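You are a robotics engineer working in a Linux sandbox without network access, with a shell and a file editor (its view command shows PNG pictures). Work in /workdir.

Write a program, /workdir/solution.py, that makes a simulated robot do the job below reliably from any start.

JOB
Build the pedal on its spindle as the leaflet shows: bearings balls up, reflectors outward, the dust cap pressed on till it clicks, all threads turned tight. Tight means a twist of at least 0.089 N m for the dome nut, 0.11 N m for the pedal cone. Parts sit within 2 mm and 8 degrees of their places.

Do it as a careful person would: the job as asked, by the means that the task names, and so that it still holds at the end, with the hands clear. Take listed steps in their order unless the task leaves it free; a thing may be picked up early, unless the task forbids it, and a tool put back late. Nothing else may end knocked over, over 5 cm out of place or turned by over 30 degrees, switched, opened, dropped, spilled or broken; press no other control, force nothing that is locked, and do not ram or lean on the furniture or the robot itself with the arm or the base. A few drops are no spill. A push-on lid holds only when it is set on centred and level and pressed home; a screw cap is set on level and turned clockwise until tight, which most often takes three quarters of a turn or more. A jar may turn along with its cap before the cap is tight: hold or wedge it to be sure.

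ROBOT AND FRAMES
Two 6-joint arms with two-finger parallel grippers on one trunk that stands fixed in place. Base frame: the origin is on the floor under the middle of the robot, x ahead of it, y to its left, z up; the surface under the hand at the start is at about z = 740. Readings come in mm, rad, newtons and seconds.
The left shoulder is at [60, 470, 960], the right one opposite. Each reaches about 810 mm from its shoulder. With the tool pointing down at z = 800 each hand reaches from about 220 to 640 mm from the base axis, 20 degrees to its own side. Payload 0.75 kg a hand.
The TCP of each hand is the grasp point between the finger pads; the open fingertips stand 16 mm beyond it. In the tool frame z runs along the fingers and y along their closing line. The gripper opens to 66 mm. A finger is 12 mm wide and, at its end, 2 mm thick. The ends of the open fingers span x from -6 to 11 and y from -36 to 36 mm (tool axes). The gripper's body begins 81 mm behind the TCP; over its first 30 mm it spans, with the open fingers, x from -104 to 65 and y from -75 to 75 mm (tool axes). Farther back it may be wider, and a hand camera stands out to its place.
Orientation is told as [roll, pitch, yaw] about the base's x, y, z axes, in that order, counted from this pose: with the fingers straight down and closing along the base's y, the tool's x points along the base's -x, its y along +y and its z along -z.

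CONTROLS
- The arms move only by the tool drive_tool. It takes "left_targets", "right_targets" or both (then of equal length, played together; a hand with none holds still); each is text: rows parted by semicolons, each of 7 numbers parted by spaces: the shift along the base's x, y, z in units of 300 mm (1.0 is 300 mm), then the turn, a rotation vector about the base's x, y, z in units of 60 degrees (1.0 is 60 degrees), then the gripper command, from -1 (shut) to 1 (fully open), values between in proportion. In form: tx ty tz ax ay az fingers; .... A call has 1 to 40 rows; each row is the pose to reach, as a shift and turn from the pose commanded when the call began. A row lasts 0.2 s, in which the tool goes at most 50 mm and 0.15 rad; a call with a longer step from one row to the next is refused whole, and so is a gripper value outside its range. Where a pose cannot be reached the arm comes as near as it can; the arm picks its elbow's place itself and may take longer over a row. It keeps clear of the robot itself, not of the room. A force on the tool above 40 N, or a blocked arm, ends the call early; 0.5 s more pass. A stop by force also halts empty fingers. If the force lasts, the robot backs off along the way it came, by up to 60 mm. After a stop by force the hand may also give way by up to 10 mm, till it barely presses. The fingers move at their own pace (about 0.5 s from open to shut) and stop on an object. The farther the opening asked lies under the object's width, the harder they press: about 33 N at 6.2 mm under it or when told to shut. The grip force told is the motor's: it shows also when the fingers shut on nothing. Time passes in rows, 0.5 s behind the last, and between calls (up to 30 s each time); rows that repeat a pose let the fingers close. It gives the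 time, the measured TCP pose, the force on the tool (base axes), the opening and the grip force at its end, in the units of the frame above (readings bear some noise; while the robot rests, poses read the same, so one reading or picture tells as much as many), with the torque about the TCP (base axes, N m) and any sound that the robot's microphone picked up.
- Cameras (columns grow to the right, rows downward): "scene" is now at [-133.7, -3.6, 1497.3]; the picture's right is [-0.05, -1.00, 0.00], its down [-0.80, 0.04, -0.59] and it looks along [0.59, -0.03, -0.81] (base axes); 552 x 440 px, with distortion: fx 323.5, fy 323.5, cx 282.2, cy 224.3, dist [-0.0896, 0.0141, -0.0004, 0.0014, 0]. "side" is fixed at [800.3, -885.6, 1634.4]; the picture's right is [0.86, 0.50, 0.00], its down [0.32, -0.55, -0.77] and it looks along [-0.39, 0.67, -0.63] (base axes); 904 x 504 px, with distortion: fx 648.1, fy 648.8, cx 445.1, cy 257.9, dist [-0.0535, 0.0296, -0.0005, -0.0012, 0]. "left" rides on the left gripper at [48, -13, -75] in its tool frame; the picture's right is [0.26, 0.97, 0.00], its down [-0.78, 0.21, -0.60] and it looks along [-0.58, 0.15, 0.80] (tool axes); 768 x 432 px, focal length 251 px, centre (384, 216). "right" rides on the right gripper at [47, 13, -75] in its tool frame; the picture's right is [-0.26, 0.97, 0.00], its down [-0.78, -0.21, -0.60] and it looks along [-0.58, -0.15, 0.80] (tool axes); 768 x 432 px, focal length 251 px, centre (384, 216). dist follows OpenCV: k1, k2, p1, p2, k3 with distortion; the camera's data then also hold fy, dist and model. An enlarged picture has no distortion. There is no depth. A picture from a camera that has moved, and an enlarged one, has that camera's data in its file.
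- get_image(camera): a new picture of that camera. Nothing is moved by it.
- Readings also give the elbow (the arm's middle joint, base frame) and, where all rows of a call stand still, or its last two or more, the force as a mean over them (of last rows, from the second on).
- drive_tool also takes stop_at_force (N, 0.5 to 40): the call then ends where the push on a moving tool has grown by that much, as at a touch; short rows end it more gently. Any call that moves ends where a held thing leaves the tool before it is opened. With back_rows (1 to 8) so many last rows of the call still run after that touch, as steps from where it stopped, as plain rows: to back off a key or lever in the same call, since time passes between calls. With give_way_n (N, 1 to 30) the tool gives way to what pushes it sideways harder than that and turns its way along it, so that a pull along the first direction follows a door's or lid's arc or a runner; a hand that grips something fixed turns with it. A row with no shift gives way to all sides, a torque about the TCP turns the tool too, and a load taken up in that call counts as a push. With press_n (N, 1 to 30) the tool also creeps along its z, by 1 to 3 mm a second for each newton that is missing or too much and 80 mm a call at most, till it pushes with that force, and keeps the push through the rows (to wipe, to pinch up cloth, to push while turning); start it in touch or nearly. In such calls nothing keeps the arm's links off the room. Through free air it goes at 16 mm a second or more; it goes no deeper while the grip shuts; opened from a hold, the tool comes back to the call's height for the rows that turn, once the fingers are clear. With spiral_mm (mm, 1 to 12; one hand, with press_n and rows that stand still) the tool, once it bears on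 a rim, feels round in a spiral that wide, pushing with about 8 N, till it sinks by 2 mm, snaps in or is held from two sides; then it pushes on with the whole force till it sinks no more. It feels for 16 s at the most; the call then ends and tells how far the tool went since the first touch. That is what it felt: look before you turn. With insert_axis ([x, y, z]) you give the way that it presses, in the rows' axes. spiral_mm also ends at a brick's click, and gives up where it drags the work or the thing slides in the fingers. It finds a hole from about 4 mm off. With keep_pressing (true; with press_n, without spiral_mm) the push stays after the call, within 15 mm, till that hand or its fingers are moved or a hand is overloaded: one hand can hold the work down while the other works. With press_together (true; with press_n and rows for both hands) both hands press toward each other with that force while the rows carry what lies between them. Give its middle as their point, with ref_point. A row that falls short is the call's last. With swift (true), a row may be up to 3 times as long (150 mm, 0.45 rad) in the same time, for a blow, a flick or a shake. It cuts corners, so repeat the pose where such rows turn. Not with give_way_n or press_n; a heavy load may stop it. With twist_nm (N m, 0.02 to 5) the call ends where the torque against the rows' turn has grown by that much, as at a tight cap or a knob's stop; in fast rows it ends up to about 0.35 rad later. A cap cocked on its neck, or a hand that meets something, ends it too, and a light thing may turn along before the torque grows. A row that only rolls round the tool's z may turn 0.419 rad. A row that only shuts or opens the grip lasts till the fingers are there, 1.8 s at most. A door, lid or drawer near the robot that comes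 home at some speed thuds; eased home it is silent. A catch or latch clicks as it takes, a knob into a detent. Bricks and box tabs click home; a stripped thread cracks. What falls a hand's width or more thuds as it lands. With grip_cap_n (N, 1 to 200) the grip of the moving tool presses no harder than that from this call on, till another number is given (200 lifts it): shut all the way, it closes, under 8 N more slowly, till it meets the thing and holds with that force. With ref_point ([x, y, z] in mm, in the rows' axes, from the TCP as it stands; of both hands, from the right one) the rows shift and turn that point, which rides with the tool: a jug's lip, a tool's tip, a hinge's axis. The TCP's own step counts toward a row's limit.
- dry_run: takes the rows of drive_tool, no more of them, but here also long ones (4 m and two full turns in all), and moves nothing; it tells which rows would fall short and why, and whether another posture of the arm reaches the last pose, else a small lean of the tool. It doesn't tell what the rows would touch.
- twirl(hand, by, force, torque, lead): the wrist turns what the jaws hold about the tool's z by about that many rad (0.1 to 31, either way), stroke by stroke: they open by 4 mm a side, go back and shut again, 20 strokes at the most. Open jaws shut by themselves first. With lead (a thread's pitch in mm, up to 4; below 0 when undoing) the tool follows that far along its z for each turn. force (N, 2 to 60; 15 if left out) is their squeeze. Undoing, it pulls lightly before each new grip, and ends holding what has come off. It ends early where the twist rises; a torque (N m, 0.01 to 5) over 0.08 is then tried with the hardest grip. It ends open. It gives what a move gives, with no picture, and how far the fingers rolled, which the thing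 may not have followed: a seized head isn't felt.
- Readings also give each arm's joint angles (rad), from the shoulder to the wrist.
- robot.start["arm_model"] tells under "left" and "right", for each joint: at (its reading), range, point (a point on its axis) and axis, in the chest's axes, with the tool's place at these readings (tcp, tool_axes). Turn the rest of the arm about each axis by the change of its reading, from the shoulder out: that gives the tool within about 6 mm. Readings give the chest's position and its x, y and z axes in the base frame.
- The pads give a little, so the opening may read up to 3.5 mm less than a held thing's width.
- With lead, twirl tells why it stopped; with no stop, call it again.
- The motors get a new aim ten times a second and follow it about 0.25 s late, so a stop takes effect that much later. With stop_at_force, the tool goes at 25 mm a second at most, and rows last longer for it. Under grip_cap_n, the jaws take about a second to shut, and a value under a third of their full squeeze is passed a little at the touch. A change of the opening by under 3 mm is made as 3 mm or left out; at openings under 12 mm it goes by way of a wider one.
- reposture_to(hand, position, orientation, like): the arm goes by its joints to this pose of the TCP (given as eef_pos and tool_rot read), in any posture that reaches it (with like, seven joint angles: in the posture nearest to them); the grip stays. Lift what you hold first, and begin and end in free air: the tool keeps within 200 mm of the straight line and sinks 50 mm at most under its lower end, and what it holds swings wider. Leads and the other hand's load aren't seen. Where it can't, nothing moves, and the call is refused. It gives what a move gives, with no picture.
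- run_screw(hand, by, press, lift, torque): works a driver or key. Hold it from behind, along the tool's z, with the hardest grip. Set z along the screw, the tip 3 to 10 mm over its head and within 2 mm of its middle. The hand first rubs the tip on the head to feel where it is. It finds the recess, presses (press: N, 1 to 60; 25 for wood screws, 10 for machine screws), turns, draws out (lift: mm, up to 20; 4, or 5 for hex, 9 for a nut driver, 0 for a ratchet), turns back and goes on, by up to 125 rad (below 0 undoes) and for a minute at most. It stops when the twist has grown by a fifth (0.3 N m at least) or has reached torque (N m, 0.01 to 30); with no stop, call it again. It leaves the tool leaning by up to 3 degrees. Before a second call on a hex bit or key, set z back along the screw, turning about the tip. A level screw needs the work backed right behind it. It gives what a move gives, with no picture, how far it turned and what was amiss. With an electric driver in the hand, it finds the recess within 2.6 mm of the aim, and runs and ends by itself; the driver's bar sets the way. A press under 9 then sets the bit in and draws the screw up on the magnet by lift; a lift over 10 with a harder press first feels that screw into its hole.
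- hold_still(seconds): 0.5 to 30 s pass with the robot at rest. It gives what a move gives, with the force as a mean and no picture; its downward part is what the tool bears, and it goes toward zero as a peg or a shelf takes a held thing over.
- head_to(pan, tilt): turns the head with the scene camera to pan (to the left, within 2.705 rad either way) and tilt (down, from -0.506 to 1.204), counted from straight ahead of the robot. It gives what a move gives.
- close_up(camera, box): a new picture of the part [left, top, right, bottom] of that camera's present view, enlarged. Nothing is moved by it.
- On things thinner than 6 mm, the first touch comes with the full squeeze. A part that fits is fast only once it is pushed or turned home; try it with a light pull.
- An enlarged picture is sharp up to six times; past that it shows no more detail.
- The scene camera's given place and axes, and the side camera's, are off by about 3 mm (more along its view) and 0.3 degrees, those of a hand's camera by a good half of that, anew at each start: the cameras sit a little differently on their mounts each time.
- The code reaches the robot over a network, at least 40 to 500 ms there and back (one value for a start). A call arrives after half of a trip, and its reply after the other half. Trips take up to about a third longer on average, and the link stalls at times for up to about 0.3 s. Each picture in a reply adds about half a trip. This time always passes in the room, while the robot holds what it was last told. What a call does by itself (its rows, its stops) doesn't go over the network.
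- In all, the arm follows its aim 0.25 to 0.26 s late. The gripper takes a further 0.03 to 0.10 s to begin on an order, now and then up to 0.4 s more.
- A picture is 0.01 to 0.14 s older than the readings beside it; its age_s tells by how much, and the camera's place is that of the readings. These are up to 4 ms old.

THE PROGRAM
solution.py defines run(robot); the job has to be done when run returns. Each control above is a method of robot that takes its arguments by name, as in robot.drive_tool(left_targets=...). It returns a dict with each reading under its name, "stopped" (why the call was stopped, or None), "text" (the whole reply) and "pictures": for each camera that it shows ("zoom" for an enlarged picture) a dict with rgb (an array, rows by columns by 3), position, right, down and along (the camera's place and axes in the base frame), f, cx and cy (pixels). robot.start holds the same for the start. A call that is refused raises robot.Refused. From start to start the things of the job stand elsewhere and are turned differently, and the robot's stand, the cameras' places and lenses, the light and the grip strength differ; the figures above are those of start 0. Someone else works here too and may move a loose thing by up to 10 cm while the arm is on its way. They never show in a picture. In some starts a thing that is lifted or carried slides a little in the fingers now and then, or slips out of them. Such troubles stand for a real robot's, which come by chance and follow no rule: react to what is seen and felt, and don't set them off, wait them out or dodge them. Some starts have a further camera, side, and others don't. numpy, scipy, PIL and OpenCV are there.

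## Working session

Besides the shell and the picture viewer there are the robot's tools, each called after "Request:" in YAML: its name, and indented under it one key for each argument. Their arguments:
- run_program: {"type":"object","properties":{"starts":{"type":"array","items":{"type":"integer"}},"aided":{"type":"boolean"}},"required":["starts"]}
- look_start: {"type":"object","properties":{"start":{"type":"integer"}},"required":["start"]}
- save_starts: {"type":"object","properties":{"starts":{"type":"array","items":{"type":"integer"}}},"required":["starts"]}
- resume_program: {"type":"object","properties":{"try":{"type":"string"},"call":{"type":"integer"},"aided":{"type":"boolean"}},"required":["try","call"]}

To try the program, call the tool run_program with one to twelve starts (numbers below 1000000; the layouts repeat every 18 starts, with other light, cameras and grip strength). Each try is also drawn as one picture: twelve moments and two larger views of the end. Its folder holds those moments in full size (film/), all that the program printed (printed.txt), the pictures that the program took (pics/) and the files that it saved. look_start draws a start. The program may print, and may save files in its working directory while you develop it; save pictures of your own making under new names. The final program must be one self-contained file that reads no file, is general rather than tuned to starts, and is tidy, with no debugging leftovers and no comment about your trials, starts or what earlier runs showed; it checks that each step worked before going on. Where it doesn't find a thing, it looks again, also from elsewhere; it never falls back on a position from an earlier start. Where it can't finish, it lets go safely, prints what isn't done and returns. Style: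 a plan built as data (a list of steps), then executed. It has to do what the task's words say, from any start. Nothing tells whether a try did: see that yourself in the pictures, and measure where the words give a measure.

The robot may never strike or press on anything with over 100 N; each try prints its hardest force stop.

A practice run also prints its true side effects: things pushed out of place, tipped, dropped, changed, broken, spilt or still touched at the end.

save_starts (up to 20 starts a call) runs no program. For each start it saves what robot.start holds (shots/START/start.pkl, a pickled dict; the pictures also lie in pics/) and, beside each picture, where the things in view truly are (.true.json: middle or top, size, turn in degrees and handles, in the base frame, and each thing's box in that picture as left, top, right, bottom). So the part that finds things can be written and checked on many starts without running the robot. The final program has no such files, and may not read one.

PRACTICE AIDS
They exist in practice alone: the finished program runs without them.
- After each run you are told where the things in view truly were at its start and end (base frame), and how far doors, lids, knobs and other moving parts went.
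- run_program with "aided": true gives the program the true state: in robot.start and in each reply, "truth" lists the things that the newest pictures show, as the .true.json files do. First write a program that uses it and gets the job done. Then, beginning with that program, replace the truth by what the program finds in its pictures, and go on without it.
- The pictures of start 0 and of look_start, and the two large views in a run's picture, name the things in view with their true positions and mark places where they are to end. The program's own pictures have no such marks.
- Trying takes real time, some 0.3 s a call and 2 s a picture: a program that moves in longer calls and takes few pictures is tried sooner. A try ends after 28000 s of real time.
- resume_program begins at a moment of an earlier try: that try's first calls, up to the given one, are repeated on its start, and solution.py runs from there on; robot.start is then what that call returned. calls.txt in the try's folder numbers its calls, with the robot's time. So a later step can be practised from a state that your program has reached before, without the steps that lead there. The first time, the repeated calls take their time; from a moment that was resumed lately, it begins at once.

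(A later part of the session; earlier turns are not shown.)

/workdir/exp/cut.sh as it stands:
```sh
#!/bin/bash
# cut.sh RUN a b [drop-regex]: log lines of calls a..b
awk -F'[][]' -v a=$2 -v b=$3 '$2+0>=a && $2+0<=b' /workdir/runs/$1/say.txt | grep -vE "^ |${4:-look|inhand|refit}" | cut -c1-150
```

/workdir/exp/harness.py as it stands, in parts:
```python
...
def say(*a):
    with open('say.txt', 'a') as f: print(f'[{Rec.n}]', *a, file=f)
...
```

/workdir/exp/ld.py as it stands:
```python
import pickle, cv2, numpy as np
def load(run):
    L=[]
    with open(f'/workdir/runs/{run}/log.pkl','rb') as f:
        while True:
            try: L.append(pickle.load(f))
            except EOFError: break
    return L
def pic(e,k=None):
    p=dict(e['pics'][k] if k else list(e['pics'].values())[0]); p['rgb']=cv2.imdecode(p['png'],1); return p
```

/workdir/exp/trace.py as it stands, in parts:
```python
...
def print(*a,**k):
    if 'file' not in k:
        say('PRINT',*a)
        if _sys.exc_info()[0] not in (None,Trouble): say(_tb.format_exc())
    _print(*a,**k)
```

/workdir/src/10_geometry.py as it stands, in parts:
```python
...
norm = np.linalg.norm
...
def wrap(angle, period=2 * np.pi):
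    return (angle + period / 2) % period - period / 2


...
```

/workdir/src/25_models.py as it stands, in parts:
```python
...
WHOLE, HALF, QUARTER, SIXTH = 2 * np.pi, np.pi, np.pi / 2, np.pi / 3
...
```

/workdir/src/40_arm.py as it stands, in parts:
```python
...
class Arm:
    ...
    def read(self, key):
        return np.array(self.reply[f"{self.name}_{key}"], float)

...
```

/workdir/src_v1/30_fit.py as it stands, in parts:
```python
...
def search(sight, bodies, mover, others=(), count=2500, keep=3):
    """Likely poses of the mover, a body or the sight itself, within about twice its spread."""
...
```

View /workdir/v/m.png

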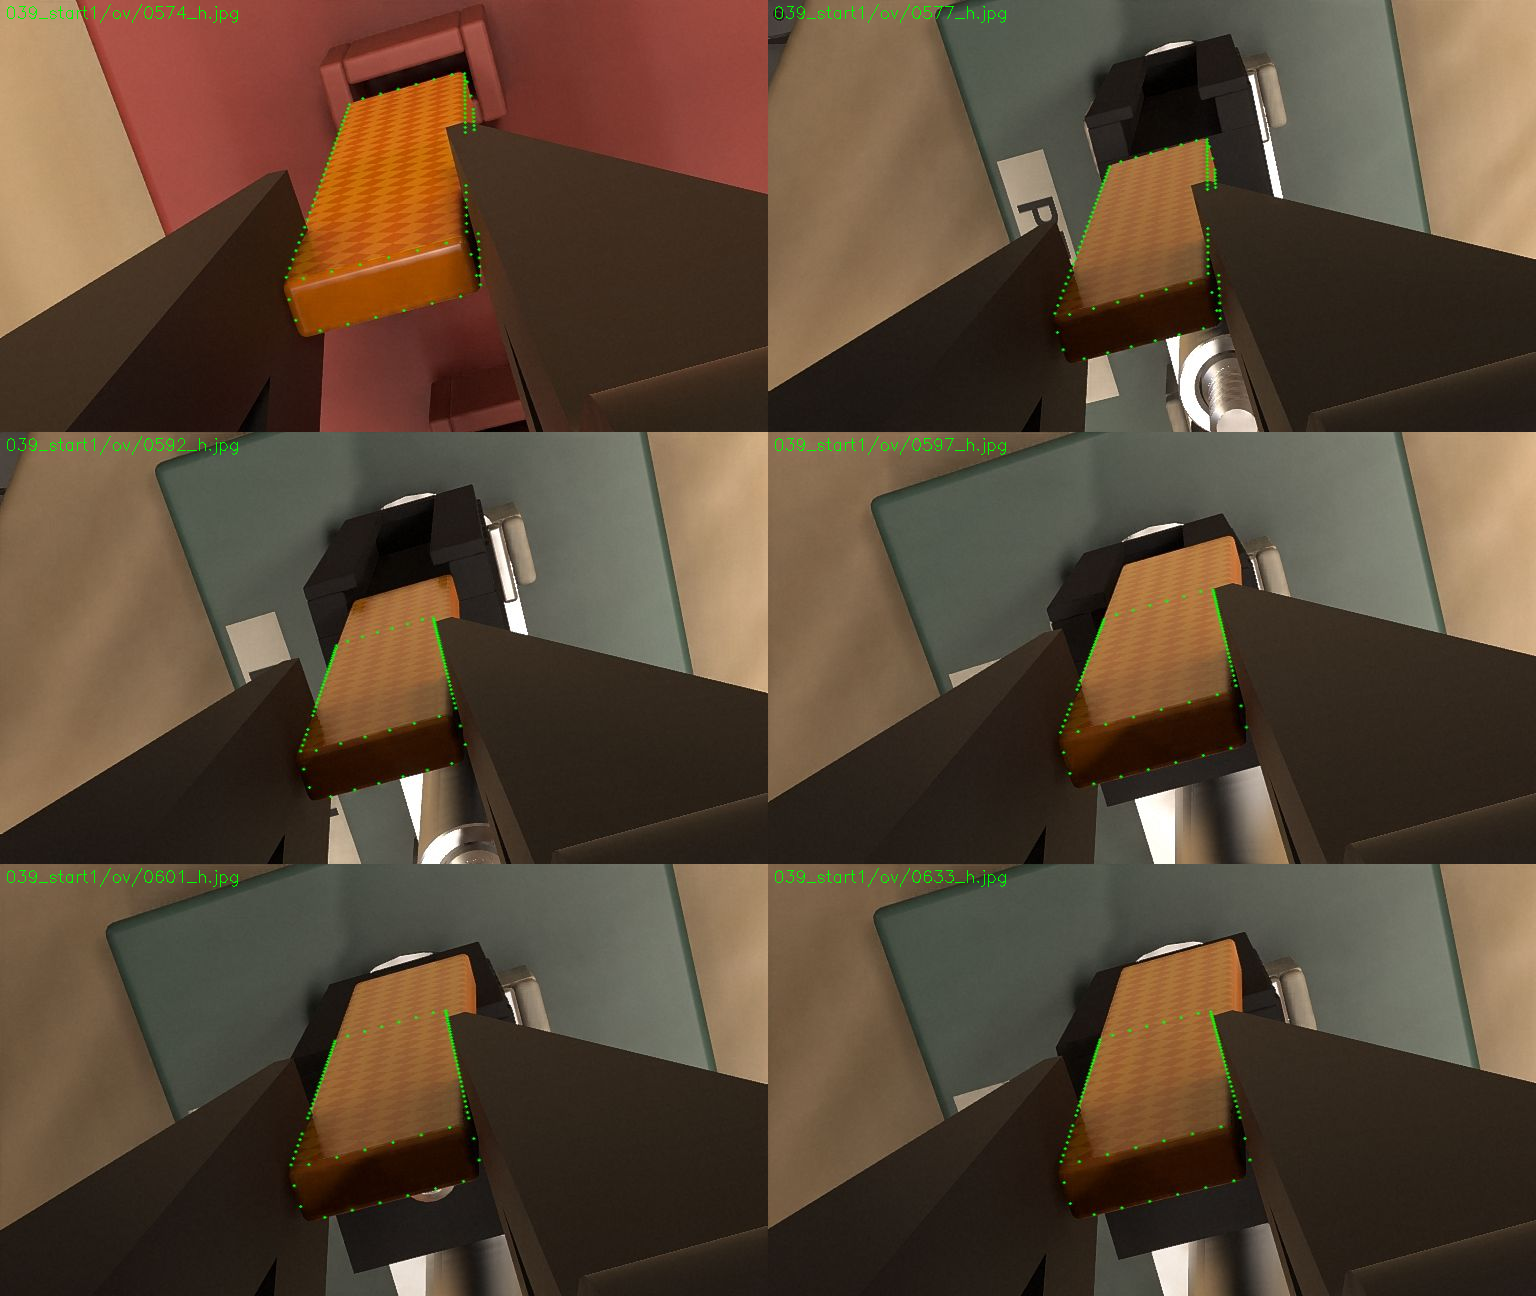

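```bash
cd /workdir && exp/cut.sh 039_start3 595 1000 'look|settle|bands|glide|refit|fingers' | sed -e 's/gates.*TRUE/T/' -e 's/inhand reflector/ih/' | cut -c1-110 | awk '/ih/{split($0,a,"at "); h=$3" "a[2]; next} {print $0, h; h=""}' | awk 'NR<=75'
```

```text
[598]   travel [388 -6 938] miss [-0 0 0 0 0 -0] cpu 0.0 0.82 [12.9 -0.6 63.4]
[600]   >> off seat [0.0 -0.1 80.4 -0.2 0.2 -3.0] T [41 -1 161] tilt 1 yaw 1 0.82 [12.9 -0.7 63.7]
[610]   >> off seat [0.8 0.2 63.1 0.4 -0.0 0.1] T [42 -1 144] tilt 1 yaw 4 0.83 [12.8 -0.6 64.0]
[619]   >> off seat [1.2 1.0 63.6 0.9 -1.7 -0.3] T [41 0 144] tilt 1 yaw 3 0.83 [11.3 -0.8 63.8]
[625]   >> off seat [-1.1 0.3 64.1 0.7 1.6 0.5] T [41 -1 145] tilt 2 yaw 4 0.83 [12.8 -0.6 64.0]
[630]   >> off seat [0.3 0.7 62.9 0.3 -0.1 -0.4] T [41 0 144] tilt 0 yaw 4 0.82 [12.7 -0.5 64.3]
[633]   >> off seat [1.7 -0.8 55.3 -0.8 -1.7 -0.4] T [40 -2 136] tilt 0 yaw 4 0.77 [10.8 -0.9 64.1]
[650]   >> off seat [-1.9 0.3 63.1 0.3 0.4 -1.4] T [39 -1 143] tilt 2 yaw 4 0.77 [11.4 -0.6 63.6]
[654]   >> off seat [-0.8 0.3 63.0 0.5 1.4 0.1] T [41 -1 144] tilt 2 yaw 5 0.82 [12.8 -0.4 63.7]
[657]   >> off seat [0.9 -0.4 63.3 -0.3 0.3 0.1] T [42 -2 144] tilt 0 yaw 5 0.80 [12.7 -0.4 64.0]
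[660]   >> off seat [-0.3 0.6 63.0 -0.3 0.2 0.1] T [40 -1 144] tilt 0 yaw 5 0.85 [12.7 -0.4 64.2]
[664]   >> off seat [2.7 -1.3 52.5 -2.2 -2.5 0.0] T [40 -2 133] tilt 1 yaw 5 0.73 [9.5 -1.1 63.9]
[681]   >> off seat [-4.5 0.6 63.6 1.1 3.6 -0.1] T [38 -2 144] tilt 4 yaw 5 0.78 [12.7 -0.2 63.7]
[692]   >> off seat [0.7 0.4 62.6 -0.3 -0.4 -0.1] T [41 -1 144] tilt 0 yaw 5 0.84 [12.3 -0.4 64.0]
[695]   >> off seat [2.2 -0.8 54.1 -1.3 -2.3 -0.4] T [41 -2 134] tilt 1 yaw 5 0.77 [10.3 -0.8 63.7]
[706]   >> off seat [-1.7 0.6 63.5 0.7 2.5 0.1] T [41 -1 144] tilt 3 yaw 6 0.82 [12.6 -0.3 63.8]
[709]   >> off seat [0.2 -0.0 62.7 0.1 0.0 0.2] T [41 -2 143] tilt 0 yaw 6 0.82 [12.3 -0.3 64.0]
[712]   >> off seat [1.7 -0.7 55.0 -0.8 -1.6 -0.2] T [40 -2 135] tilt 1 yaw 5 0.78 [10.4 -0.7 63.7]
[726]   >> off seat [-2.9 0.9 60.9 0.1 2.4 0.2] T [39 -1 141] tilt 3 yaw 6 0.79 [12.6 -0.2 63.7]
[730]   >> off seat [2.7 1.1 63.5 0.2 -2.2 -0.2] T [42 0 144] tilt 1 yaw 5 0.84 [10.9 -0.5 63.6]
[742]   >> off seat [-0.6 1.5 62.8 1.2 1.1 0.7] T [41 -1 144] tilt 2 yaw 6 0.84 [12.3 -0.3 63.7]
[746]   >> off seat [1.4 0.7 63.2 0.5 -0.1 -0.1] T [42 -1 144] tilt 1 yaw 5 0.83 [12.3 -0.3 63.9]
[750]   >> off seat [2.1 0.9 59.0 0.3 -1.0 0.1] T [44 0 140] tilt 1 yaw 5 0.81 [11.9 -0.6 63.7]
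[758]   >> off seat [2.7 1.3 63.2 0.3 -1.9 0.2] T [42 0 144] tilt 1 yaw 5 0.83 [10.4 -0.8 63.3]
[771]   >> off seat [-1.6 1.2 62.8 -0.0 1.3 0.1] T [41 0 144] tilt 2 yaw 5 0.79 [11.6 -0.4 63.3]
[780]   >> off seat [0.6 2.6 65.3 -0.0 -0.1 0.3] T [42 2 147] tilt 1 yaw 5 0.86 [11.3 -0.5 63.4]
[785]   >> off seat [-0.4 -0.6 62.0 -0.3 -1.0 -0.4] T [41 -1 141] tilt 1 yaw 5 0.80 [10.5 -0.6 63.2]
[788]   >> off seat [2.4 -1.0 53.9 -1.8 -2.7 0.1] T [41 -2 133] tilt 1 yaw 5 0.75 [8.2 -0.9 63.0]
[794]   >> off seat [-1.4 1.6 62.5 0.4 0.6 -0.2] T [40 0 142] tilt 4 yaw 5 0.79 [8.9 -0.5 62.5]
[798]   >> off seat [-2.1 1.2 63.6 0.9 2.5 0.6] T [41 -1 143] tilt 3 yaw 5 0.79 [11.0 -0.0 62.6]
[803]   >> off seat [1.0 -0.2 60.3 -1.2 -1.3 -0.4] T [41 -1 140] tilt 1 yaw 4 0.82 [9.6 -0.5 62.7]
[810]   >> off seat [-1.7 1.2 62.1 0.6 1.1 -0.2] T [40 -1 143] tilt 2 yaw 4 0.81 [10.8 -0.3 63.0]
[814]   >> off seat [2.6 -1.2 52.7 -1.0 -2.3 -0.6] T [41 -2 133] tilt 1 yaw 4 0.75 [7.2 -1.2 62.8]
[821]   >> off seat [-2.5 1.7 63.7 1.3 2.0 0.1] T [40 0 144] tilt 3 yaw 5 0.81 [9.7 -0.4 63.1]
[825]   >> off seat [0.1 0.9 61.7 -0.0 -0.3 -0.0] T [41 0 142] tilt 0 yaw 5 0.83 [9.5 -0.4 63.2]
[828]   >> off seat [2.1 -1.2 53.3 -1.7 -2.1 0.0] T [40 -2 134] tilt 1 yaw 5 0.76 [7.1 -1.1 62.8]
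[836]   >> off seat [-2.0 0.4 63.0 1.0 2.6 0.6] T [40 -2 143] tilt 3 yaw 5 0.79 [9.6 -0.2 62.8]
[852]   >> off seat [0.6 -0.3 61.7 0.2 -0.4 0.1] T [41 -2 143] tilt 1 yaw 4 0.81 [9.2 -0.3 63.1]
[855]   >> off seat [2.1 -1.3 53.7 -1.3 -2.4 -0.2] T [41 -3 134] tilt 0 yaw 4 0.79 [6.9 -0.9 62.8]
[863]   >> off seat [-4.6 -0.8 61.5 1.4 2.1 2.6] T [38 -4 141] tilt 3 yaw 4 0.75 [9.4 0.0 62.5]
[872]   >> off seat [1.1 1.7 65.1 0.1 -0.6 -0.8] T [42 -1 146] tilt 1 yaw 2 0.82 [8.9 -0.3 63.0]
[884]   >> off seat [-0.2 0.4 63.4 0.1 -0.5 -0.7] T [41 -2 144] tilt 1 yaw 2 0.82 [8.6 -0.3 63.2]
[887]   >> off seat [-1.4 1.3 63.1 0.3 0.1 -0.1] T [40 -1 144] tilt 1 yaw 3 0.80 [8.8 -0.2 63.4]
[891]   >> off seat [2.9 -1.1 51.8 -1.7 -3.3 -0.0] T [41 -2 133] tilt 0 yaw 3 0.74 [5.2 -1.3 63.2]
[892] TROUBLE the reflector would not go on 
[892] PRINT fit the second reflector: the reflector would not go on 
[892] RECOVER 1 TRUE [41 -2 139] tilt 0 yaw 3 
[893]   travel [300 -480 1010] miss [-0 1 -1 0 0 -0] cpu 0.0 
[899] TRACK [0 0 0] [0 0 0] [0 0 0] jig at [344 -5] 179 [([344.0, -4.0], 179.0)] [0.37, 0.23, 0.21, 0.48, 0.77 
[900]   travel [389 -6 936] miss [-0 1 1 0 -0 0] cpu 0.0 
[902]   >> off seat [-0.6 0.6 81.0 1.1 1.9 2.9] T [40 -1 162] tilt 2 yaw 1 0.82 [6.7 -0.1 63.4]
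[913]   >> off seat [0.3 0.2 63.8 0.5 -0.3 0.2] T [40 -2 145] tilt 1 yaw -1 0.79 [6.6 -0.2 63.6]
[923]   >> off seat [0.4 0.5 64.6 0.6 -0.1 -0.2] T [40 -1 146] tilt 1 yaw -1 0.80 [6.5 -0.2 63.7]
[926]   >> off seat [0.2 0.2 63.5 0.6 -0.0 -0.0] T [40 -2 145] tilt 1 yaw -1 0.78 [6.6 -0.2 63.7]
[929]   >> off seat [0.8 -1.0 56.0 -0.7 -1.0 0.3] T [40 -3 137] tilt 0 yaw -2 0.74 [5.4 -0.5 63.4]
[936]   SEATED 3.2 from 16 reflector 0.81 [-0.1 -0.1 3.2 0.2 -1.4 0.3] TRUE [40 -3 81] tilt 0 yaw -5 
[951]   NOTE pushed [-1.4 0.0 -0.1 -0.2 0.2 0.1] [-8 -14 12] 
[955]   SEATED 3.0 from 3 reflector 0.81 [-0.0 -0.1 3.0 0.2 -0.9 0.3] TRUE [40 -3 81] tilt 0 yaw -4 
[965]   NOTE pushed [-0.9 0.9 0.2 0.1 0.1 -0.1] [15 20 6] 
[969]   SEATED 2.9 from 3 reflector 0.83 [-0.0 -0.1 2.9 0.3 -1.0 0.5] TRUE [40 -3 81] tilt 0 yaw -4 
[969] TROUBLE the reflector is not in its seat 
[969] PRINT fit the second reflector: the reflector is not in its seat 
[969] RECOVER 2 TRUE [40 -3 81] tilt 0 yaw -4 
[971]   travel [300 -480 1010] miss [0 -1 0 0 -0 -0] cpu 0.0 
[977] TRACK [0 0 0] [0 0 0] [0 0 0] jig at [344 -5] 179 [([344.0, -4.0], 179.0)] [0.29, 0.2, 0.23, 0.49, 0.77, 
[979]   travel [387 -6 942] miss [1 1 -0 0 -0 -0] cpu 0.0 
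[981]   SEATED 2.3 from 60 reflector 0.85 [-0.1 -0.1 2.2 1.3 -1.3 -3.0] TRUE [40 -3 81] tilt 0 yaw -4 
[981] TROUBLE no way to take the reflector was found 
[981] PRINT fit the second reflector: no way to take the reflector was found 
[981] RECOVER 3 TRUE [40 -3 81] tilt 0 yaw -4 
[983]   travel [300 -480 1010] miss [0 1 1 -0 0 0] cpu 0.0 
[989] TRACK [0 0 0] [0 0 0] [0 0 0] jig at [344 -5] 179 [([344.0, -4.0], 179.0)] [0.28, 0.19, 0.22, 0.49, 0.77 
[991]   travel [387 -6 942] miss [-0 -0 1 0 -0 -0] cpu 0.0 
[993]   SEATED 0.4 from 60 reflector 0.84 [-0.1 -0.1 0.1 1.5 -0.7 -2.9] TRUE [40 -3 81] tilt 0 yaw -4 
[996]   SEATED 0.4 from 0 reflector 0.81 [-0.0 -0.0 0.1 1.7 -0.8 -2.4] TRUE [40 -3 81] tilt 0 yaw -4 
```

```bash
cd /workdir && exp/cut.sh 039_start1 975 1460 'look|bands|glide|inhand' | sed -e 's/gates.*TRUE/T/' | cut -c1-100 | awk '/roll 0.01/{c++; s=s" "$7; next} {if(c){print "   tight x"c": "s; c=0; s=""} print}' | grep -v "refit outer" | awk 'NR<=150' | paste - - | cut -c1-230
```

```text
[977]   travel [342 16 904] miss [-1 1 -0 -0 0 -0] cpu 0.3	[979]   >> off seat [-0.6 -1.1 28.4 0.6 0.2 1.1] T [-18 25 150] tilt 1 yaw -30
[988]   settle 8 [0.1 0.4 0.2 0.6 -0.2 -0.0]	[990]   >> off seat [0.3 0.1 10.0 -0.6 -0.5 -0.2] T [-18 26 132] tilt 0 yaw -31
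[991]   settle 1 [-0.0 0.1 -0.2 0.7 0.3 0.2]	[993]   >> off seat [0.3 0.3 10.4 -0.1 -0.0 -0.2] T [-18 27 133] tilt 0 yaw -31
[993]   settle 0 [0.0 0.1 -0.4 0.4 -0.1 0.2]	[997]   >> off seat [-0.1 -0.2 6.5 -0.5 0.1 -0.3] T [-18 27 128] tilt 0 yaw -31
[998]   fingers 4.1 -> 12.2 24.4N [-0.2 -0.2 -0.0 -0.0 0.1 -0.0]	[999]   roll 4.78 q6 2.591 tw 0.05 12.2 
[1000]   fingers 20.6 -> 20.2 0.2N [0.0 -0.0 -0.0 0.0 0.0 -0.2]	[1000]   settle 0 [0.0 -0.0 0.5 -0.0 -0.0 0.2]
[1001]   roll -5.24 q6 -2.634 tw 0.04 20.2 	[1003]   refit dome nut 0.86 [-0.1 -0.4 -0.2 -0.2 -0.1 -0.2]
[1006]   settle 3 [-0.1 0.1 -0.5 0.7 0.0 -0.2]	[1007]   fingers 9.1 -> 12.6 15.1N [-0.2 -0.4 0.2 -0.2 0.0 -0.0]
[1008]   fingers 9.1 -> 12.6 15.4N [0.1 0.0 -0.0 -0.0 -0.0 -0.0]	[1009]   roll 5.25 q6 2.595 tw 0.07 12.6 
[1010]   fingers 20.6 -> 20.6 0.1N [-0.3 -0.1 -0.0 -0.1 0.1 -0.1]	[1010]   settle 0 [0.3 0.1 0.5 0.1 -0.1 0.1]
[1011]   roll -5.24 q6 -2.628 tw 0.01 20.6 	[1013]   refit dome nut 0.84 [-0.4 -0.5 -0.1 -0.0 -0.2 0.7]
[1016]   settle 3 [0.1 0.2 0.6 0.4 0.1 0.0]	[1017]   fingers 9.1 -> 12.4 15.0N [-0.1 -0.2 0.1 -0.1 0.1 -0.0]
[1018]   fingers 9.1 -> 12.4 15.1N [-0.1 0.3 -0.4 0.0 0.0 0.0]	[1019]   roll 5.25 q6 2.589 tw 0.06 12.4 
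[1020]   fingers 20.6 -> 20.4 0.1N [-0.1 -0.1 0.0 0.0 0.0 -0.2]	[1020]   settle 0 [0.1 0.1 0.5 -0.0 -0.0 0.2]
[1021]   roll -5.24 q6 -2.637 tw -0.01 20.4 	[1023]   refit dome nut 0.85 [-0.5 -0.4 0.3 0.1 -0.1 -0.2]
[1028]   settle 5 [-0.3 -0.5 -0.8 0.4 -0.1 0.3]	[1029]   fingers 9.1 -> 12.4 15.6N [0.7 -0.8 1.2 -0.2 -0.0 -0.0]
[1030]   fingers 9.1 -> 12.4 15.4N [-0.2 -0.5 -0.5 -0.2 0.0 0.0]	[1031]   roll 5.24 q6 2.594 tw 0.09 12.4 
[1032]   fingers 20.6 -> 20.4 0.0N [-0.2 -0.0 0.1 -0.1 0.1 -0.1]	[1032]   settle 0 [0.2 0.0 0.4 0.1 -0.1 0.1]
[1033]   roll -5.24 q6 -2.633 tw -0.02 20.4 	[1035]   refit dome nut 0.85 [-0.1 -0.5 0.5 -0.1 0.0 0.1]
[1042]   settle 7 [-0.2 0.6 0.7 0.6 -0.2 -0.1]	[1043]   fingers 9.1 -> 12.6 15.3N [-0.9 -0.3 -0.7 -0.0 0.3 -0.0]
[1044]   fingers 9.1 -> 12.6 15.1N [-0.4 0.4 -0.5 0.2 -0.0 0.0]	[1045]   roll 5.25 q6 2.592 tw -0.01 12.4 
[1046]   fingers 20.6 -> 20.4 0.0N [-0.1 -0.2 0.1 -0.0 0.1 -0.1]	[1046]   settle 0 [0.1 0.2 0.4 0.0 -0.1 0.1]
[1047]   roll -5.24 q6 -2.634 tw 0.01 20.4 	[1049]   refit dome nut 0.83 [-0.7 -0.6 0.0 -0.1 -0.2 -0.1]
[1053]   settle 4 [0.3 0.4 0.0 0.6 -0.3 -0.1]	[1054]   fingers 9.1 -> 12.4 15.1N [-0.2 0.2 0.1 0.0 -0.0 -0.0]
[1055]   fingers 9.1 -> 12.4 15.9N [-0.0 0.2 -0.2 0.1 -0.1 0.0]	[1056]   roll 5.24 q6 2.591 tw 0.04 12.4 
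[1057]   fingers 20.6 -> 20.4 0.0N [-0.1 -0.1 0.0 0.0 0.0 -0.2]	[1057]   settle 0 [0.1 0.1 0.5 -0.0 -0.0 0.2]
[1058]   roll -5.24 q6 -2.631 tw -0.01 20.4 	[1060]   refit dome nut 0.83 [-1.1 -0.9 0.0 -0.1 -0.2 -0.1]
[1070]   settle 10 [0.2 0.1 0.7 0.3 -0.1 0.2]	[1071]   fingers 9.1 -> 12.4 15.3N [0.1 0.2 -0.0 -0.0 -0.0 -0.0]
[1072]   fingers 9.1 -> 12.4 15.0N [-0.2 -0.3 -0.1 0.2 -0.1 0.0]	[1073]   roll 1.56 q6 -1.082 tw 0.00 12.4 
[1074]   roll 1.56 q6 0.480 tw 0.06 12.4 	[1075]   roll 1.56 q6 2.034 tw 0.07 12.4 
[1076]   roll 0.57 q6 2.606 tw 0.03 12.4 	[1077]   fingers 20.6 -> 20.4 0.0N [-0.2 -0.3 0.1 -0.1 0.1 -0.0]
[1077]   settle 0 [0.2 0.3 0.4 0.1 -0.1 0.0]	[1078]   roll -5.24 q6 -2.623 tw -0.09 20.4 
[1080]   refit dome nut 0.82 [-1.4 -1.2 1.1 0.1 -0.4 0.2]	[1092]   settle 12 [-0.1 -0.9 0.2 -0.3 -0.1 0.0]
[1093]   fingers 9.1 -> 12.4 15.3N [0.3 -0.1 1.0 0.1 -0.1 0.0]	[1094]   fingers 9.1 -> 12.4 15.6N [-0.4 -0.3 -0.5 0.1 -0.1 -0.1]
[1095]   ! drive_tool stopped in row 38 (right hand): the torque grew by the amount asked; the comma	[1095]   roll 1.56 q6 -1.222 tw -0.04 12.4 stopped in row 38 (right hand): the torque grew by the am
[1096]   fingers 0.0 -> 12.2 31.2N [-0.1 -0.1 -0.1 -0.1 -0.1 0.5]	   tight x25:  0.05 0.11 0.07 0.07 0.04 0.06 0.11 0.05 0.10 0.07 0.08 0.09 0.15 0.08 0.13 0.11 0.09 0.10 0.10 0.10 0.08 0.09 0.10 0.11 0.08
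[1122]   fingers 20.6 -> 21.0 0.0N [0.2 -0.2 -0.4 -0.0 0.0 0.2]	[1122]   settle 0 [-0.2 0.2 0.9 0.0 -0.0 -0.2]
[1123]   roll -1.05 q6 -2.080 tw -0.04 21.0 	[1125]   refit dome nut 0.79 [-0.6 -0.7 1.2 -0.0 -0.0 1.3]
[1128]   settle 3 [0.3 0.1 0.4 -0.5 0.6 -0.3]	[1129]   fingers 9.1 -> 12.4 13.1N [-0.4 -0.5 -0.6 0.0 0.0 0.0]
[1130]   fingers 9.1 -> 12.6 12.8N [-0.0 0.3 -0.3 0.1 -0.1 0.0]	[1131]   ! drive_tool stopped in row 3 (right hand): the torque grew by the amount asked; the comman
[1131]   roll 1.56 q6 -2.023 tw -0.03 12.6 stopped in row 3 (right hand): the torque grew by the amo	[1132]   fingers 0.0 -> 12.2 30.5N [0.2 -0.2 -0.1 -0.0 0.0 0.4]
   tight x25:  0.10 0.13 0.09 0.10 0.12 0.12 0.03 0.06 0.12 0.08 0.06 0.07 0.06 0.08 0.08 0.06 0.08 0.10 0.04 0.09 0.09 0.10 0.11 0.14 0.11	[1158]   fingers 20.6 -> 21.0 0.1N [-1.1 0.1 -0.0 0.0 0.3 0.4]
[1158]   settle 0 [1.2 -0.1 0.5 -0.0 -0.3 -0.4]	[1159]   roll -0.00 q6 -1.848 tw -0.03 21.0 
[1161]   refit dome nut 0.82 [-1.2 -1.1 1.7 -0.0 -0.1 0.8]	[1164]   settle 3 [0.3 -0.3 0.7 -0.0 -0.2 -0.1]
[1165]   fingers 9.1 -> 12.4 13.5N [-0.2 0.0 -1.0 -0.1 0.0 0.4]	[1166]   fingers 9.1 -> 12.4 13.6N [-0.0 0.4 -0.3 0.1 -0.0 0.2]
[1167]   ! drive_tool stopped in row 4 (right hand): the torque grew by the amount asked; the comman	[1167]   roll 1.56 q6 -1.783 tw -0.07 12.4 stopped in row 4 (right hand): the torque grew by the amo
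[1168]   fingers 0.0 -> 12.2 30.8N [-0.0 0.0 -0.1 -0.0 -0.1 0.1]	   tight x25:  0.09 0.06 0.14 0.07 0.08 0.11 0.11 0.03 0.12 0.12 0.14 0.12 0.11 0.11 0.10 0.05 0.12 0.10 0.10 0.13 0.10 0.13 0.12 0.13 0.11
[1194]   fingers 20.6 -> 21.0 0.2N [-0.6 0.2 0.2 0.1 0.1 -0.1]	[1194]   settle 0 [0.6 -0.2 0.3 -0.1 -0.1 0.1]
[1195]   roll -1.05 q6 -2.623 tw -0.02 21.0 	[1197]   refit dome nut 0.84 [-0.5 -0.6 -0.0 -0.3 0.1 2.3]
[1204]   settle 7 [-0.6 0.3 -0.6 -0.1 0.9 -0.0]	[1205]   fingers 9.1 -> 12.4 13.6N [-0.6 -0.2 0.1 -0.1 0.1 0.1]
[1206]   fingers 9.1 -> 12.4 13.3N [-0.2 -0.0 -0.5 0.0 0.0 0.3]	[1207]   ! drive_tool stopped in row 14 (right hand): the torque grew by the amount asked; the comma
[1207]   roll 1.56 q6 -2.168 tw -0.00 12.6 stopped in row 14 (right hand): the torque grew by the am	[1208]   fingers 0.0 -> 12.2 31.5N [-0.3 0.2 -0.6 0.0 -0.1 0.1]
   tight x25:  0.11 0.15 0.11 0.12 0.12 0.16 0.14 0.13 0.13 0.15 0.10 0.15 0.15 0.13 0.16 0.15 0.13 0.18 0.13 0.14 0.12 0.14 0.13 0.13 0.13	[1234]   fingers 20.6 -> 20.2 0.0N [0.5 -0.5 0.0 -0.2 -0.2 -0.1]
[1234]   settle 0 [-0.5 0.5 0.5 0.2 0.2 0.1]	[1235]   roll -0.00 q6 -1.981 tw 0.00 20.2 
[1237]   refit dome nut 0.83 [-0.2 -0.8 0.8 -0.0 0.0 2.3]	[1246]   settle 9 [-0.6 -0.1 -0.4 -0.1 0.2 -0.0]
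[1247]   fingers 9.1 -> 12.4 13.0N [-0.3 0.1 -0.4 -0.0 -0.1 0.0]	[1248]   fingers 9.1 -> 12.4 13.7N [-0.1 0.1 -0.4 0.1 -0.0 0.0]
[1249]   ! drive_tool stopped in row 4 (right hand): the torque grew by the amount asked; the comman	[1249]   roll 1.56 q6 -1.925 tw -0.01 12.6 stopped in row 4 (right hand): the torque grew by the amo
[1250]   fingers 0.0 -> 12.2 30.6N [0.1 0.0 -0.1 -0.0 0.0 0.0]	   tight x25:  0.06 0.12 0.08 0.13 0.14 0.13 0.15 0.13 0.14 0.12 0.13 0.14 0.10 0.11 0.15 0.13 0.17 0.12 0.11 0.15 0.13 0.13 0.11 0.13 0.11
[1276]   fingers 20.6 -> 20.2 0.0N [-0.7 -0.2 0.1 -0.0 0.3 0.4]	[1276]   settle 0 [0.8 0.2 0.4 0.0 -0.3 -0.4]
[1277]   roll -0.00 q6 -1.743 tw -0.03 20.2 	[1279]   refit dome nut 0.78 [-0.1 -0.4 1.6 0.2 0.1 2.2]
[1285]   settle 6 [0.5 0.2 0.6 0.2 -0.0 -0.3]	[1286]   fingers 9.1 -> 12.4 12.8N [0.2 -0.2 0.4 -0.1 0.0 -0.0]
[1287]   fingers 9.1 -> 12.4 13.3N [-0.2 -0.3 -0.0 -0.1 0.0 0.0]	[1288]   ! drive_tool stopped in row 3 (right hand): the torque grew by the amount asked; the comman
[1288]   roll 1.56 q6 -1.736 tw -0.01 12.6 stopped in row 3 (right hand): the torque grew by the amo	[1289]   fingers 0.0 -> 12.2 30.5N [-0.1 0.0 -0.3 -0.0 -0.1 0.5]
   tight x25:  0.12 0.07 0.16 0.13 0.08 0.09 0.11 0.12 0.16 0.11 0.14 0.11 0.12 0.13 0.15 0.11 0.13 0.17 0.16 0.14 0.09 0.12 0.08 0.15 0.14	[1315]   fingers 20.6 -> 21.0 0.0N [-0.6 0.3 -0.0 -0.0 0.2 0.3]
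[1315]   settle 0 [0.7 -0.3 0.5 0.0 -0.2 -0.3]	[1316]   roll -1.05 q6 -2.588 tw -0.05 21.2 
[1318]   refit dome nut 0.79 [-0.7 -0.8 1.0 -0.1 0.2 3.1]	[1321]   settle 3 [-0.1 0.3 -0.4 0.3 0.3 0.0]
[1322]   fingers 9.1 -> 12.4 13.0N [0.4 0.3 -0.3 0.1 -0.1 0.1]	[1323]   fingers 9.1 -> 12.4 13.2N [0.2 0.1 -0.4 0.2 -0.0 0.0]
[1324]   ! drive_tool stopped in row 3 (right hand): the torque grew by the amount asked; the comman	[1324]   roll 1.56 q6 -2.602 tw -0.05 12.6 stopped in row 3 (right hand): the torque grew by the amo
[1325]   fingers 0.0 -> 12.2 31.4N [0.1 0.1 -0.2 0.1 -0.1 0.1]	   tight x25:  0.02 0.09 0.11 0.10 0.11 0.09 0.13 0.13 0.12 0.16 0.13 0.16 0.16 0.14 0.13 0.15 0.12 0.09 0.18 0.17 0.17 0.14 0.16 0.10 0.10
[1351]   fingers 20.6 -> 20.2 0.1N [-0.6 -0.9 0.4 -0.3 0.3 -0.0]	[1351]   settle 0 [0.7 1.0 0.1 0.3 -0.3 0.0]
[1352]   roll -0.00 q6 -2.417 tw -0.00 20.2 	[1354]   refit dome nut 0.82 [-0.1 -0.7 1.3 -0.1 0.1 2.0]
[1357]   settle 3 [0.4 -0.3 0.6 -0.6 0.2 -0.1]	[1358]   fingers 9.1 -> 12.6 13.0N [-0.7 -0.4 0.1 -0.1 0.2 -0.0]
[1359]   fingers 9.1 -> 12.6 12.9N [-0.1 -0.3 -0.2 -0.2 0.1 0.1]	[1360]   ! drive_tool stopped in row 3 (right hand): the torque grew by the amount asked; the comman
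[1360]   roll 1.56 q6 -2.412 tw -0.04 12.6 stopped in row 3 (right hand): the torque grew by the amo	[1361]   fingers 0.0 -> 12.2 30.5N [0.1 0.0 0.0 -0.0 -0.1 0.7]
   tight x25:  0.09 0.13 0.13 0.13 0.15 0.14 0.19 0.07 0.14 0.16 0.13 0.12 0.10 0.10 0.16 0.13 0.14 0.16 0.11 0.13 0.10 0.15 0.15 0.15 0.12	[1387]   fingers 20.6 -> 20.2 0.1N [-0.8 -1.7 0.1 -0.4 0.2 0.4]
```

```bash
cd /workdir && cat > exp/nt.py <<'E'
import re,glob,sys,numpy as np
for d in sorted(glob.glob(f'/workdir/runs/{sys.argv[1]}*')):
    T=open(d+'/say.txt').read().split('\n'); on=False
    for l in T+['===== x']:
        if '=====' in l:
            if on: print(d[-2:],on,f'total {tot:.1f}',' '.join(out[:26]))
            on='screw' in l and l.split()[2]; tot=0; out=[]; q=None; tw=[]
        if not on: continue
        m=re.search(r'roll (\S+) q6 (\S+) tw (\S+) (\S+)',l)
        if m:
            a,q2,t=map(float,m.groups()[:3])
            if a>0: tot+=(q2-q) if q is not None else a
            q=q2
            if 0<a<0.06: tw.append(t)
            elif 'stopped' in l: out.append(f'S{tot:.1f}')
        elif tw and '!' not in l:
            out.append(f'[{len(tw)}: {np.mean(tw[-8:]):.2f} end {np.mean(tw[-2:]):.2f}]'); tw=[]
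E
python3 exp/nt.py 039
```

```text
t1 13 total 37.8 S37.7 [9: 0.14 end 0.21]
t1 14 total 40.0 S37.5 [25: 0.10 end 0.10] S37.8 [25: 0.10 end 0.12] S38.0 [25: 0.12 end 0.12] S38.7 [25: 0.14 end 0.13] S38.9 [25: 0.12 end 0.12] S39.1 [25: 0.13 end 0.15] S39.3 [25: 0.14 end 0.10] S39.5 [25: 0.13 end 0.14] S39.7 [25: 0.17 end 0.17] S39.9 [19: 0.19 end 0.22]
t1 16 total 25.8 [14: 0.22 end 0.24]
11 13 total 38.5 S37.7 [25: 0.02 end 0.01] S38.5 [5: 0.17 end 0.22]
11 14 total 38.4 S37.7 [25: 0.10 end 0.11] S37.9 [25: 0.12 end 0.08] S38.1 [25: 0.12 end 0.11] S38.3 [13: 0.15 end 0.23]
11 16 total 27.1 S27.1 [25: 0.18 end 0.20] S27.0 [16: 0.23 end 0.24]
t3 13 total 38.5 S37.5 [25: 0.04 end 0.07] S37.9 [25: 0.03 end 0.03] S38.4 [7: 0.17 end 0.22]
t3 14 total 37.9 S37.6 [25: 0.10 end 0.11] S37.8 [10: 0.15 end 0.24]
t3 16 total 25.7 [20: 0.21 end 0.23]
t4 13 total 38.6 S37.5 [25: 0.15 end 0.16] S37.7 [25: 0.03 end 0.04] S38.6 [6: 0.19 end 0.24]
t4 14 total 39.2 S37.5 [25: 0.10 end 0.14] S37.8 [25: 0.13 end 0.14] S37.9 [25: 0.14 end 0.15] S38.2 [25: 0.11 end 0.11] S38.4 [25: 0.18 end 0.20] S38.6 [25: 0.13 end 0.12] S38.8 [25: 0.16 end 0.18] S39.0 [25: 0.15 end 0.15] S39.1 [15: 0.18 end 0.22]
t4 16 total 24.9 S24.9 [10: 0.20 end 0.23]
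t5 13 total 38.0 S37.7 [25: 0.06 end 0.06] S38.0 [5: 0.14 end 0.21]
t5 14 total 39.1 [7: 0.17 end 0.23]
t5 16 total 524.4 [25: 0.07 end 0.08]
t7 13 total 38.5 S37.5 [25: 0.09 end 0.11] S38.5 [3: 0.19 end 0.24]
t7 14 total 38.5 S37.5 [25: 0.13 end 0.16] S37.8 [25: 0.14 end 0.17] S37.9 [25: 0.14 end 0.14] S38.1 [25: 0.14 end 0.12] S38.3 [25: 0.15 end 0.16] S38.5 [4: 0.17 end 0.24]
t7 16 total 25.0 [5: 0.17 end 0.23]
```

```bash
cd /workdir && cat > exp/nt2.py <<'E'
from dev import *
import re
for d in sorted(glob.glob(f'/workdir/runs/{sys.argv[1]}*')):
    T=open(d+'/say.txt').read(); marks=[(int(a),int(b)) for a,b in re.findall(r'\[(\d+)\] ===== (\d+)',T)]+[(10**6,99)]
    if len(marks)<14: continue
    L=load(os.path.basename(d))
    for (a,k),(b,_) in zip(marks,marks[1:]):
        if k not in(13,14,16) or b-a>1000: continue
        name='cone' if k==16 else 'nut'; y0=None; tot=0; q=None; rolled=0; out=[]; peak=0; tw=[]
        for e in L[a:b]:
            kw=e['kw']; h='left' if 'left_targets' in kw else 'right'
            if e['call']=='drive_tool':
                q2=e[h+'_joint angles'][6]
                if q is not None and e[h+'_gripper_force']>3 and y0 is not None: rolled+=q2-q; tw.append(e[h+'_wrist_torque'][2])
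                q=q2
            if e['call']=='get_image' and 'truth' in e:
                j=[t for t in e['truth'] if 'spindle' in t['name']]; c=[t for t in e['truth'] if name in t['name'] and 860<t['centre'][2]<871]
                if k==14: c=[t for t in c if norm(np.array(t['centre'][:2])-first)>10]
                if not c or not j: continue
                t=c[0]; y=np.radians(t['yaw']-j[0]['yaw'])
                if k==13: first=np.array(t['centre'][:2])
                if y0 is not None:
                    d_=y0-y; d_+=WHOLE*round((rolled-d_)/WHOLE); tot+=d_
                y0=y; rolled=0
                w=[u for u in e['truth'] if 'washer' in u['name'] and norm(np.array(u['centre'][:2])-t['centre'][:2])<5]
                if tot>(36 if k<16 else 22): out.append(f"{np.degrees(tot):.0f}(z{t['centre'][2]-740:.0f} tw{np.mean(tw[-4:]) if tw else 0:.2f}"+(f" w{wrap(w[0]['yaw']-j[0]['yaw'],360):.0f}" if w else '')+')')
                tw=[]
        print(d[-2:],k,' '.join(out))
print(t)
E
cd exp && python3 nt2.py 039; cat ../runs/039_start3/printed.txt | tail -20; ls ../runs/039_start3
```

```text
t1 13 total 37.8 S37.7 [9: 0.14 end 0.21]
t1 14 total 40.0 S37.5 [25: 0.10 end 0.10] S37.8 [25: 0.10 end 0.12] S38.0 [25: 0.12 end 0.12] S38.7 [25: 0.14 end 0.13] S38.9 [25: 0.12 end 0.12] S39.1 [25: 0.13 end 0.15] S39.3 [25: 0.14 end 0.10] S39.5 [25: 0.13 end 0.14] S39.7 [25: 0.17 end 0.17] S39.9 [19: 0.19 end 0.22]
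t1 16 total 25.8 [14: 0.22 end 0.24]
11 13 total 38.5 S37.7 [25: 0.02 end 0.01] S38.5 [5: 0.17 end 0.22]
11 14 total 38.4 S37.7 [25: 0.10 end 0.11] S37.9 [25: 0.12 end 0.08] S38.1 [25: 0.12 end 0.11] S38.3 [13: 0.15 end 0.23]
11 16 total 27.1 S27.1 [25: 0.18 end 0.20] S27.0 [16: 0.23 end 0.24]
t3 13 total 38.5 S37.5 [25: 0.04 end 0.07] S37.9 [25: 0.03 end 0.03] S38.4 [7: 0.17 end 0.22]
t3 14 total 37.9 S37.6 [25: 0.10 end 0.11] S37.8 [10: 0.15 end 0.24]
t3 16 total 25.7 [20: 0.21 end 0.23]
t4 13 total 38.6 S37.5 [25: 0.15 end 0.16] S37.7 [25: 0.03 end 0.04] S38.6 [6: 0.19 end 0.24]
t4 14 total 39.2 S37.5 [25: 0.10 end 0.14] S37.8 [25: 0.13 end 0.14] S37.9 [25: 0.14 end 0.15] S38.2 [25: 0.11 end 0.11] S38.4 [25: 0.18 end 0.20] S38.6 [25: 0.13 end 0.12] S38.8 [25: 0.16 end 0.18] S39.0 [25: 0.15 end 0.15] S39.1 [15: 0.18 end 0.22]
t4 16 total 24.9 S24.9 [10: 0.20 end 0.23]
t5 13 total 38.0 S37.7 [25: 0.06 end 0.06] S38.0 [5: 0.14 end 0.21]
t5 14 total 39.1 [7: 0.17 end 0.23]
t5 16 total 524.4 [25: 0.07 end 0.08]
t7 13 total 38.5 S37.5 [25: 0.09 end 0.11] S38.5 [3: 0.19 end 0.24]
t7 14 total 38.5 S37.5 [25: 0.13 end 0.16] S37.8 [25: 0.14 end 0.17] S37.9 [25: 0.14 end 0.14] S38.1 [25: 0.14 end 0.12] S38.3 [25: 0.15 end 0.16] S38.5 [4: 0.17 end 0.24]
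t7 16 total 25.0 [5: 0.17 end 0.23]
t1 13 2081(z123 tw0.02 w-30) 2164(z123 tw0.20 w-32)
t1 14 2074(z123 tw0.05 w-30) 2165(z123 tw0.09 w-36) 2179(z123 tw0.12 w-38) 2192(z122 tw0.13 w-39) 2229(z123 tw0.13 w-42) 2244(z123 tw0.12 w-46) 2253(z122 tw0.13 w-45) 2265(z123 tw0.13 w-48) 2277(z123 tw0.15 w-50) 2288(z123 tw0.17 w-51) 2295(z123 tw0.20 w-53)
t1 16 1431(z125 tw0.22)
11 13 
11 14 
11 16 
t3 13 2064(z123 tw0.04 w118) 2162(z123 tw0.04 w118) 2185(z123 tw0.03 w116) 2207(z122 tw0.18 w115)
t3 14 2069(z123 tw0.05 w139) 2168(z123 tw0.09 w135) 2170(z123 tw0.20 w136)
t3 16 1475(z125 tw0.21)
t4 13 2067(z123 tw0.05 w162) 2163(z123 tw0.14 w158) 2174(z123 tw0.03 w157) 2213(z122 tw0.22 w155)
t4 14 2072(z123 tw0.04 w151) 2162(z123 tw0.10 w148) 2176(z123 tw0.14 w147) 2187(z123 tw0.14 w144) 2201(z122 tw0.11 w141) 2213(z122 tw0.18 w138) 2224(z123 tw0.12 w136) 2235(z122 tw0.17 w133) 2246(z122 tw0.15 w131) 2249(z123 tw0.20 w131)
t4 16 1432(z125 tw0.21)
t5 13 
t5 14 
t7 13 2076(z123 tw0.06 w73) 2162(z122 tw0.10 w71) 2210(z122 tw0.16 w70)
t7 14 2076(z123 tw0.04 w69) 2163(z123 tw0.16 w65) 2176(z123 tw0.14 w62) 2187(z122 tw0.15 w62) 2199(z122 tw0.14 w62) 2211(z122 tw0.19 w58) 2211(z122 tw0.17 w58)
t7 16 1426(z125 tw0.21)
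{'name': 'pedal cone', 'centre': [298.0, 3.0, 865.0], 'size': [22.0, 21.0, 9.0], 'yaw': -110.0, 'tilt': 0, 'foot_top_z': [860.0, 869.0]}
fit the studded plate: stopped in row 4 (left hand): the held thing left the tool; the commanded pose is now the measured one
fit the second reflector: the reflector would not go on
fit the second reflector: the reflector is not in its seat
fit the second reflector: no way to take the reflector was found
The pedal is built.
calls.txt
film
film.png
log.pkl
ov
pics
printed.txt
say.txt
snap_0.pkl
snap_1045.pkl
snap_1109.pkl
snap_1146.pkl
snap_127.pkl
snap_1342.pkl
snap_14.pkl
snap_1511.pkl
snap_1563.pkl
snap_1663.pkl
snap_223.pkl
snap_365.pkl
snap_414.pkl
snap_472.pkl
snap_514.pkl
snap_55.pkl
snap_582.pkl
snap_998.pkl
solution.py
```

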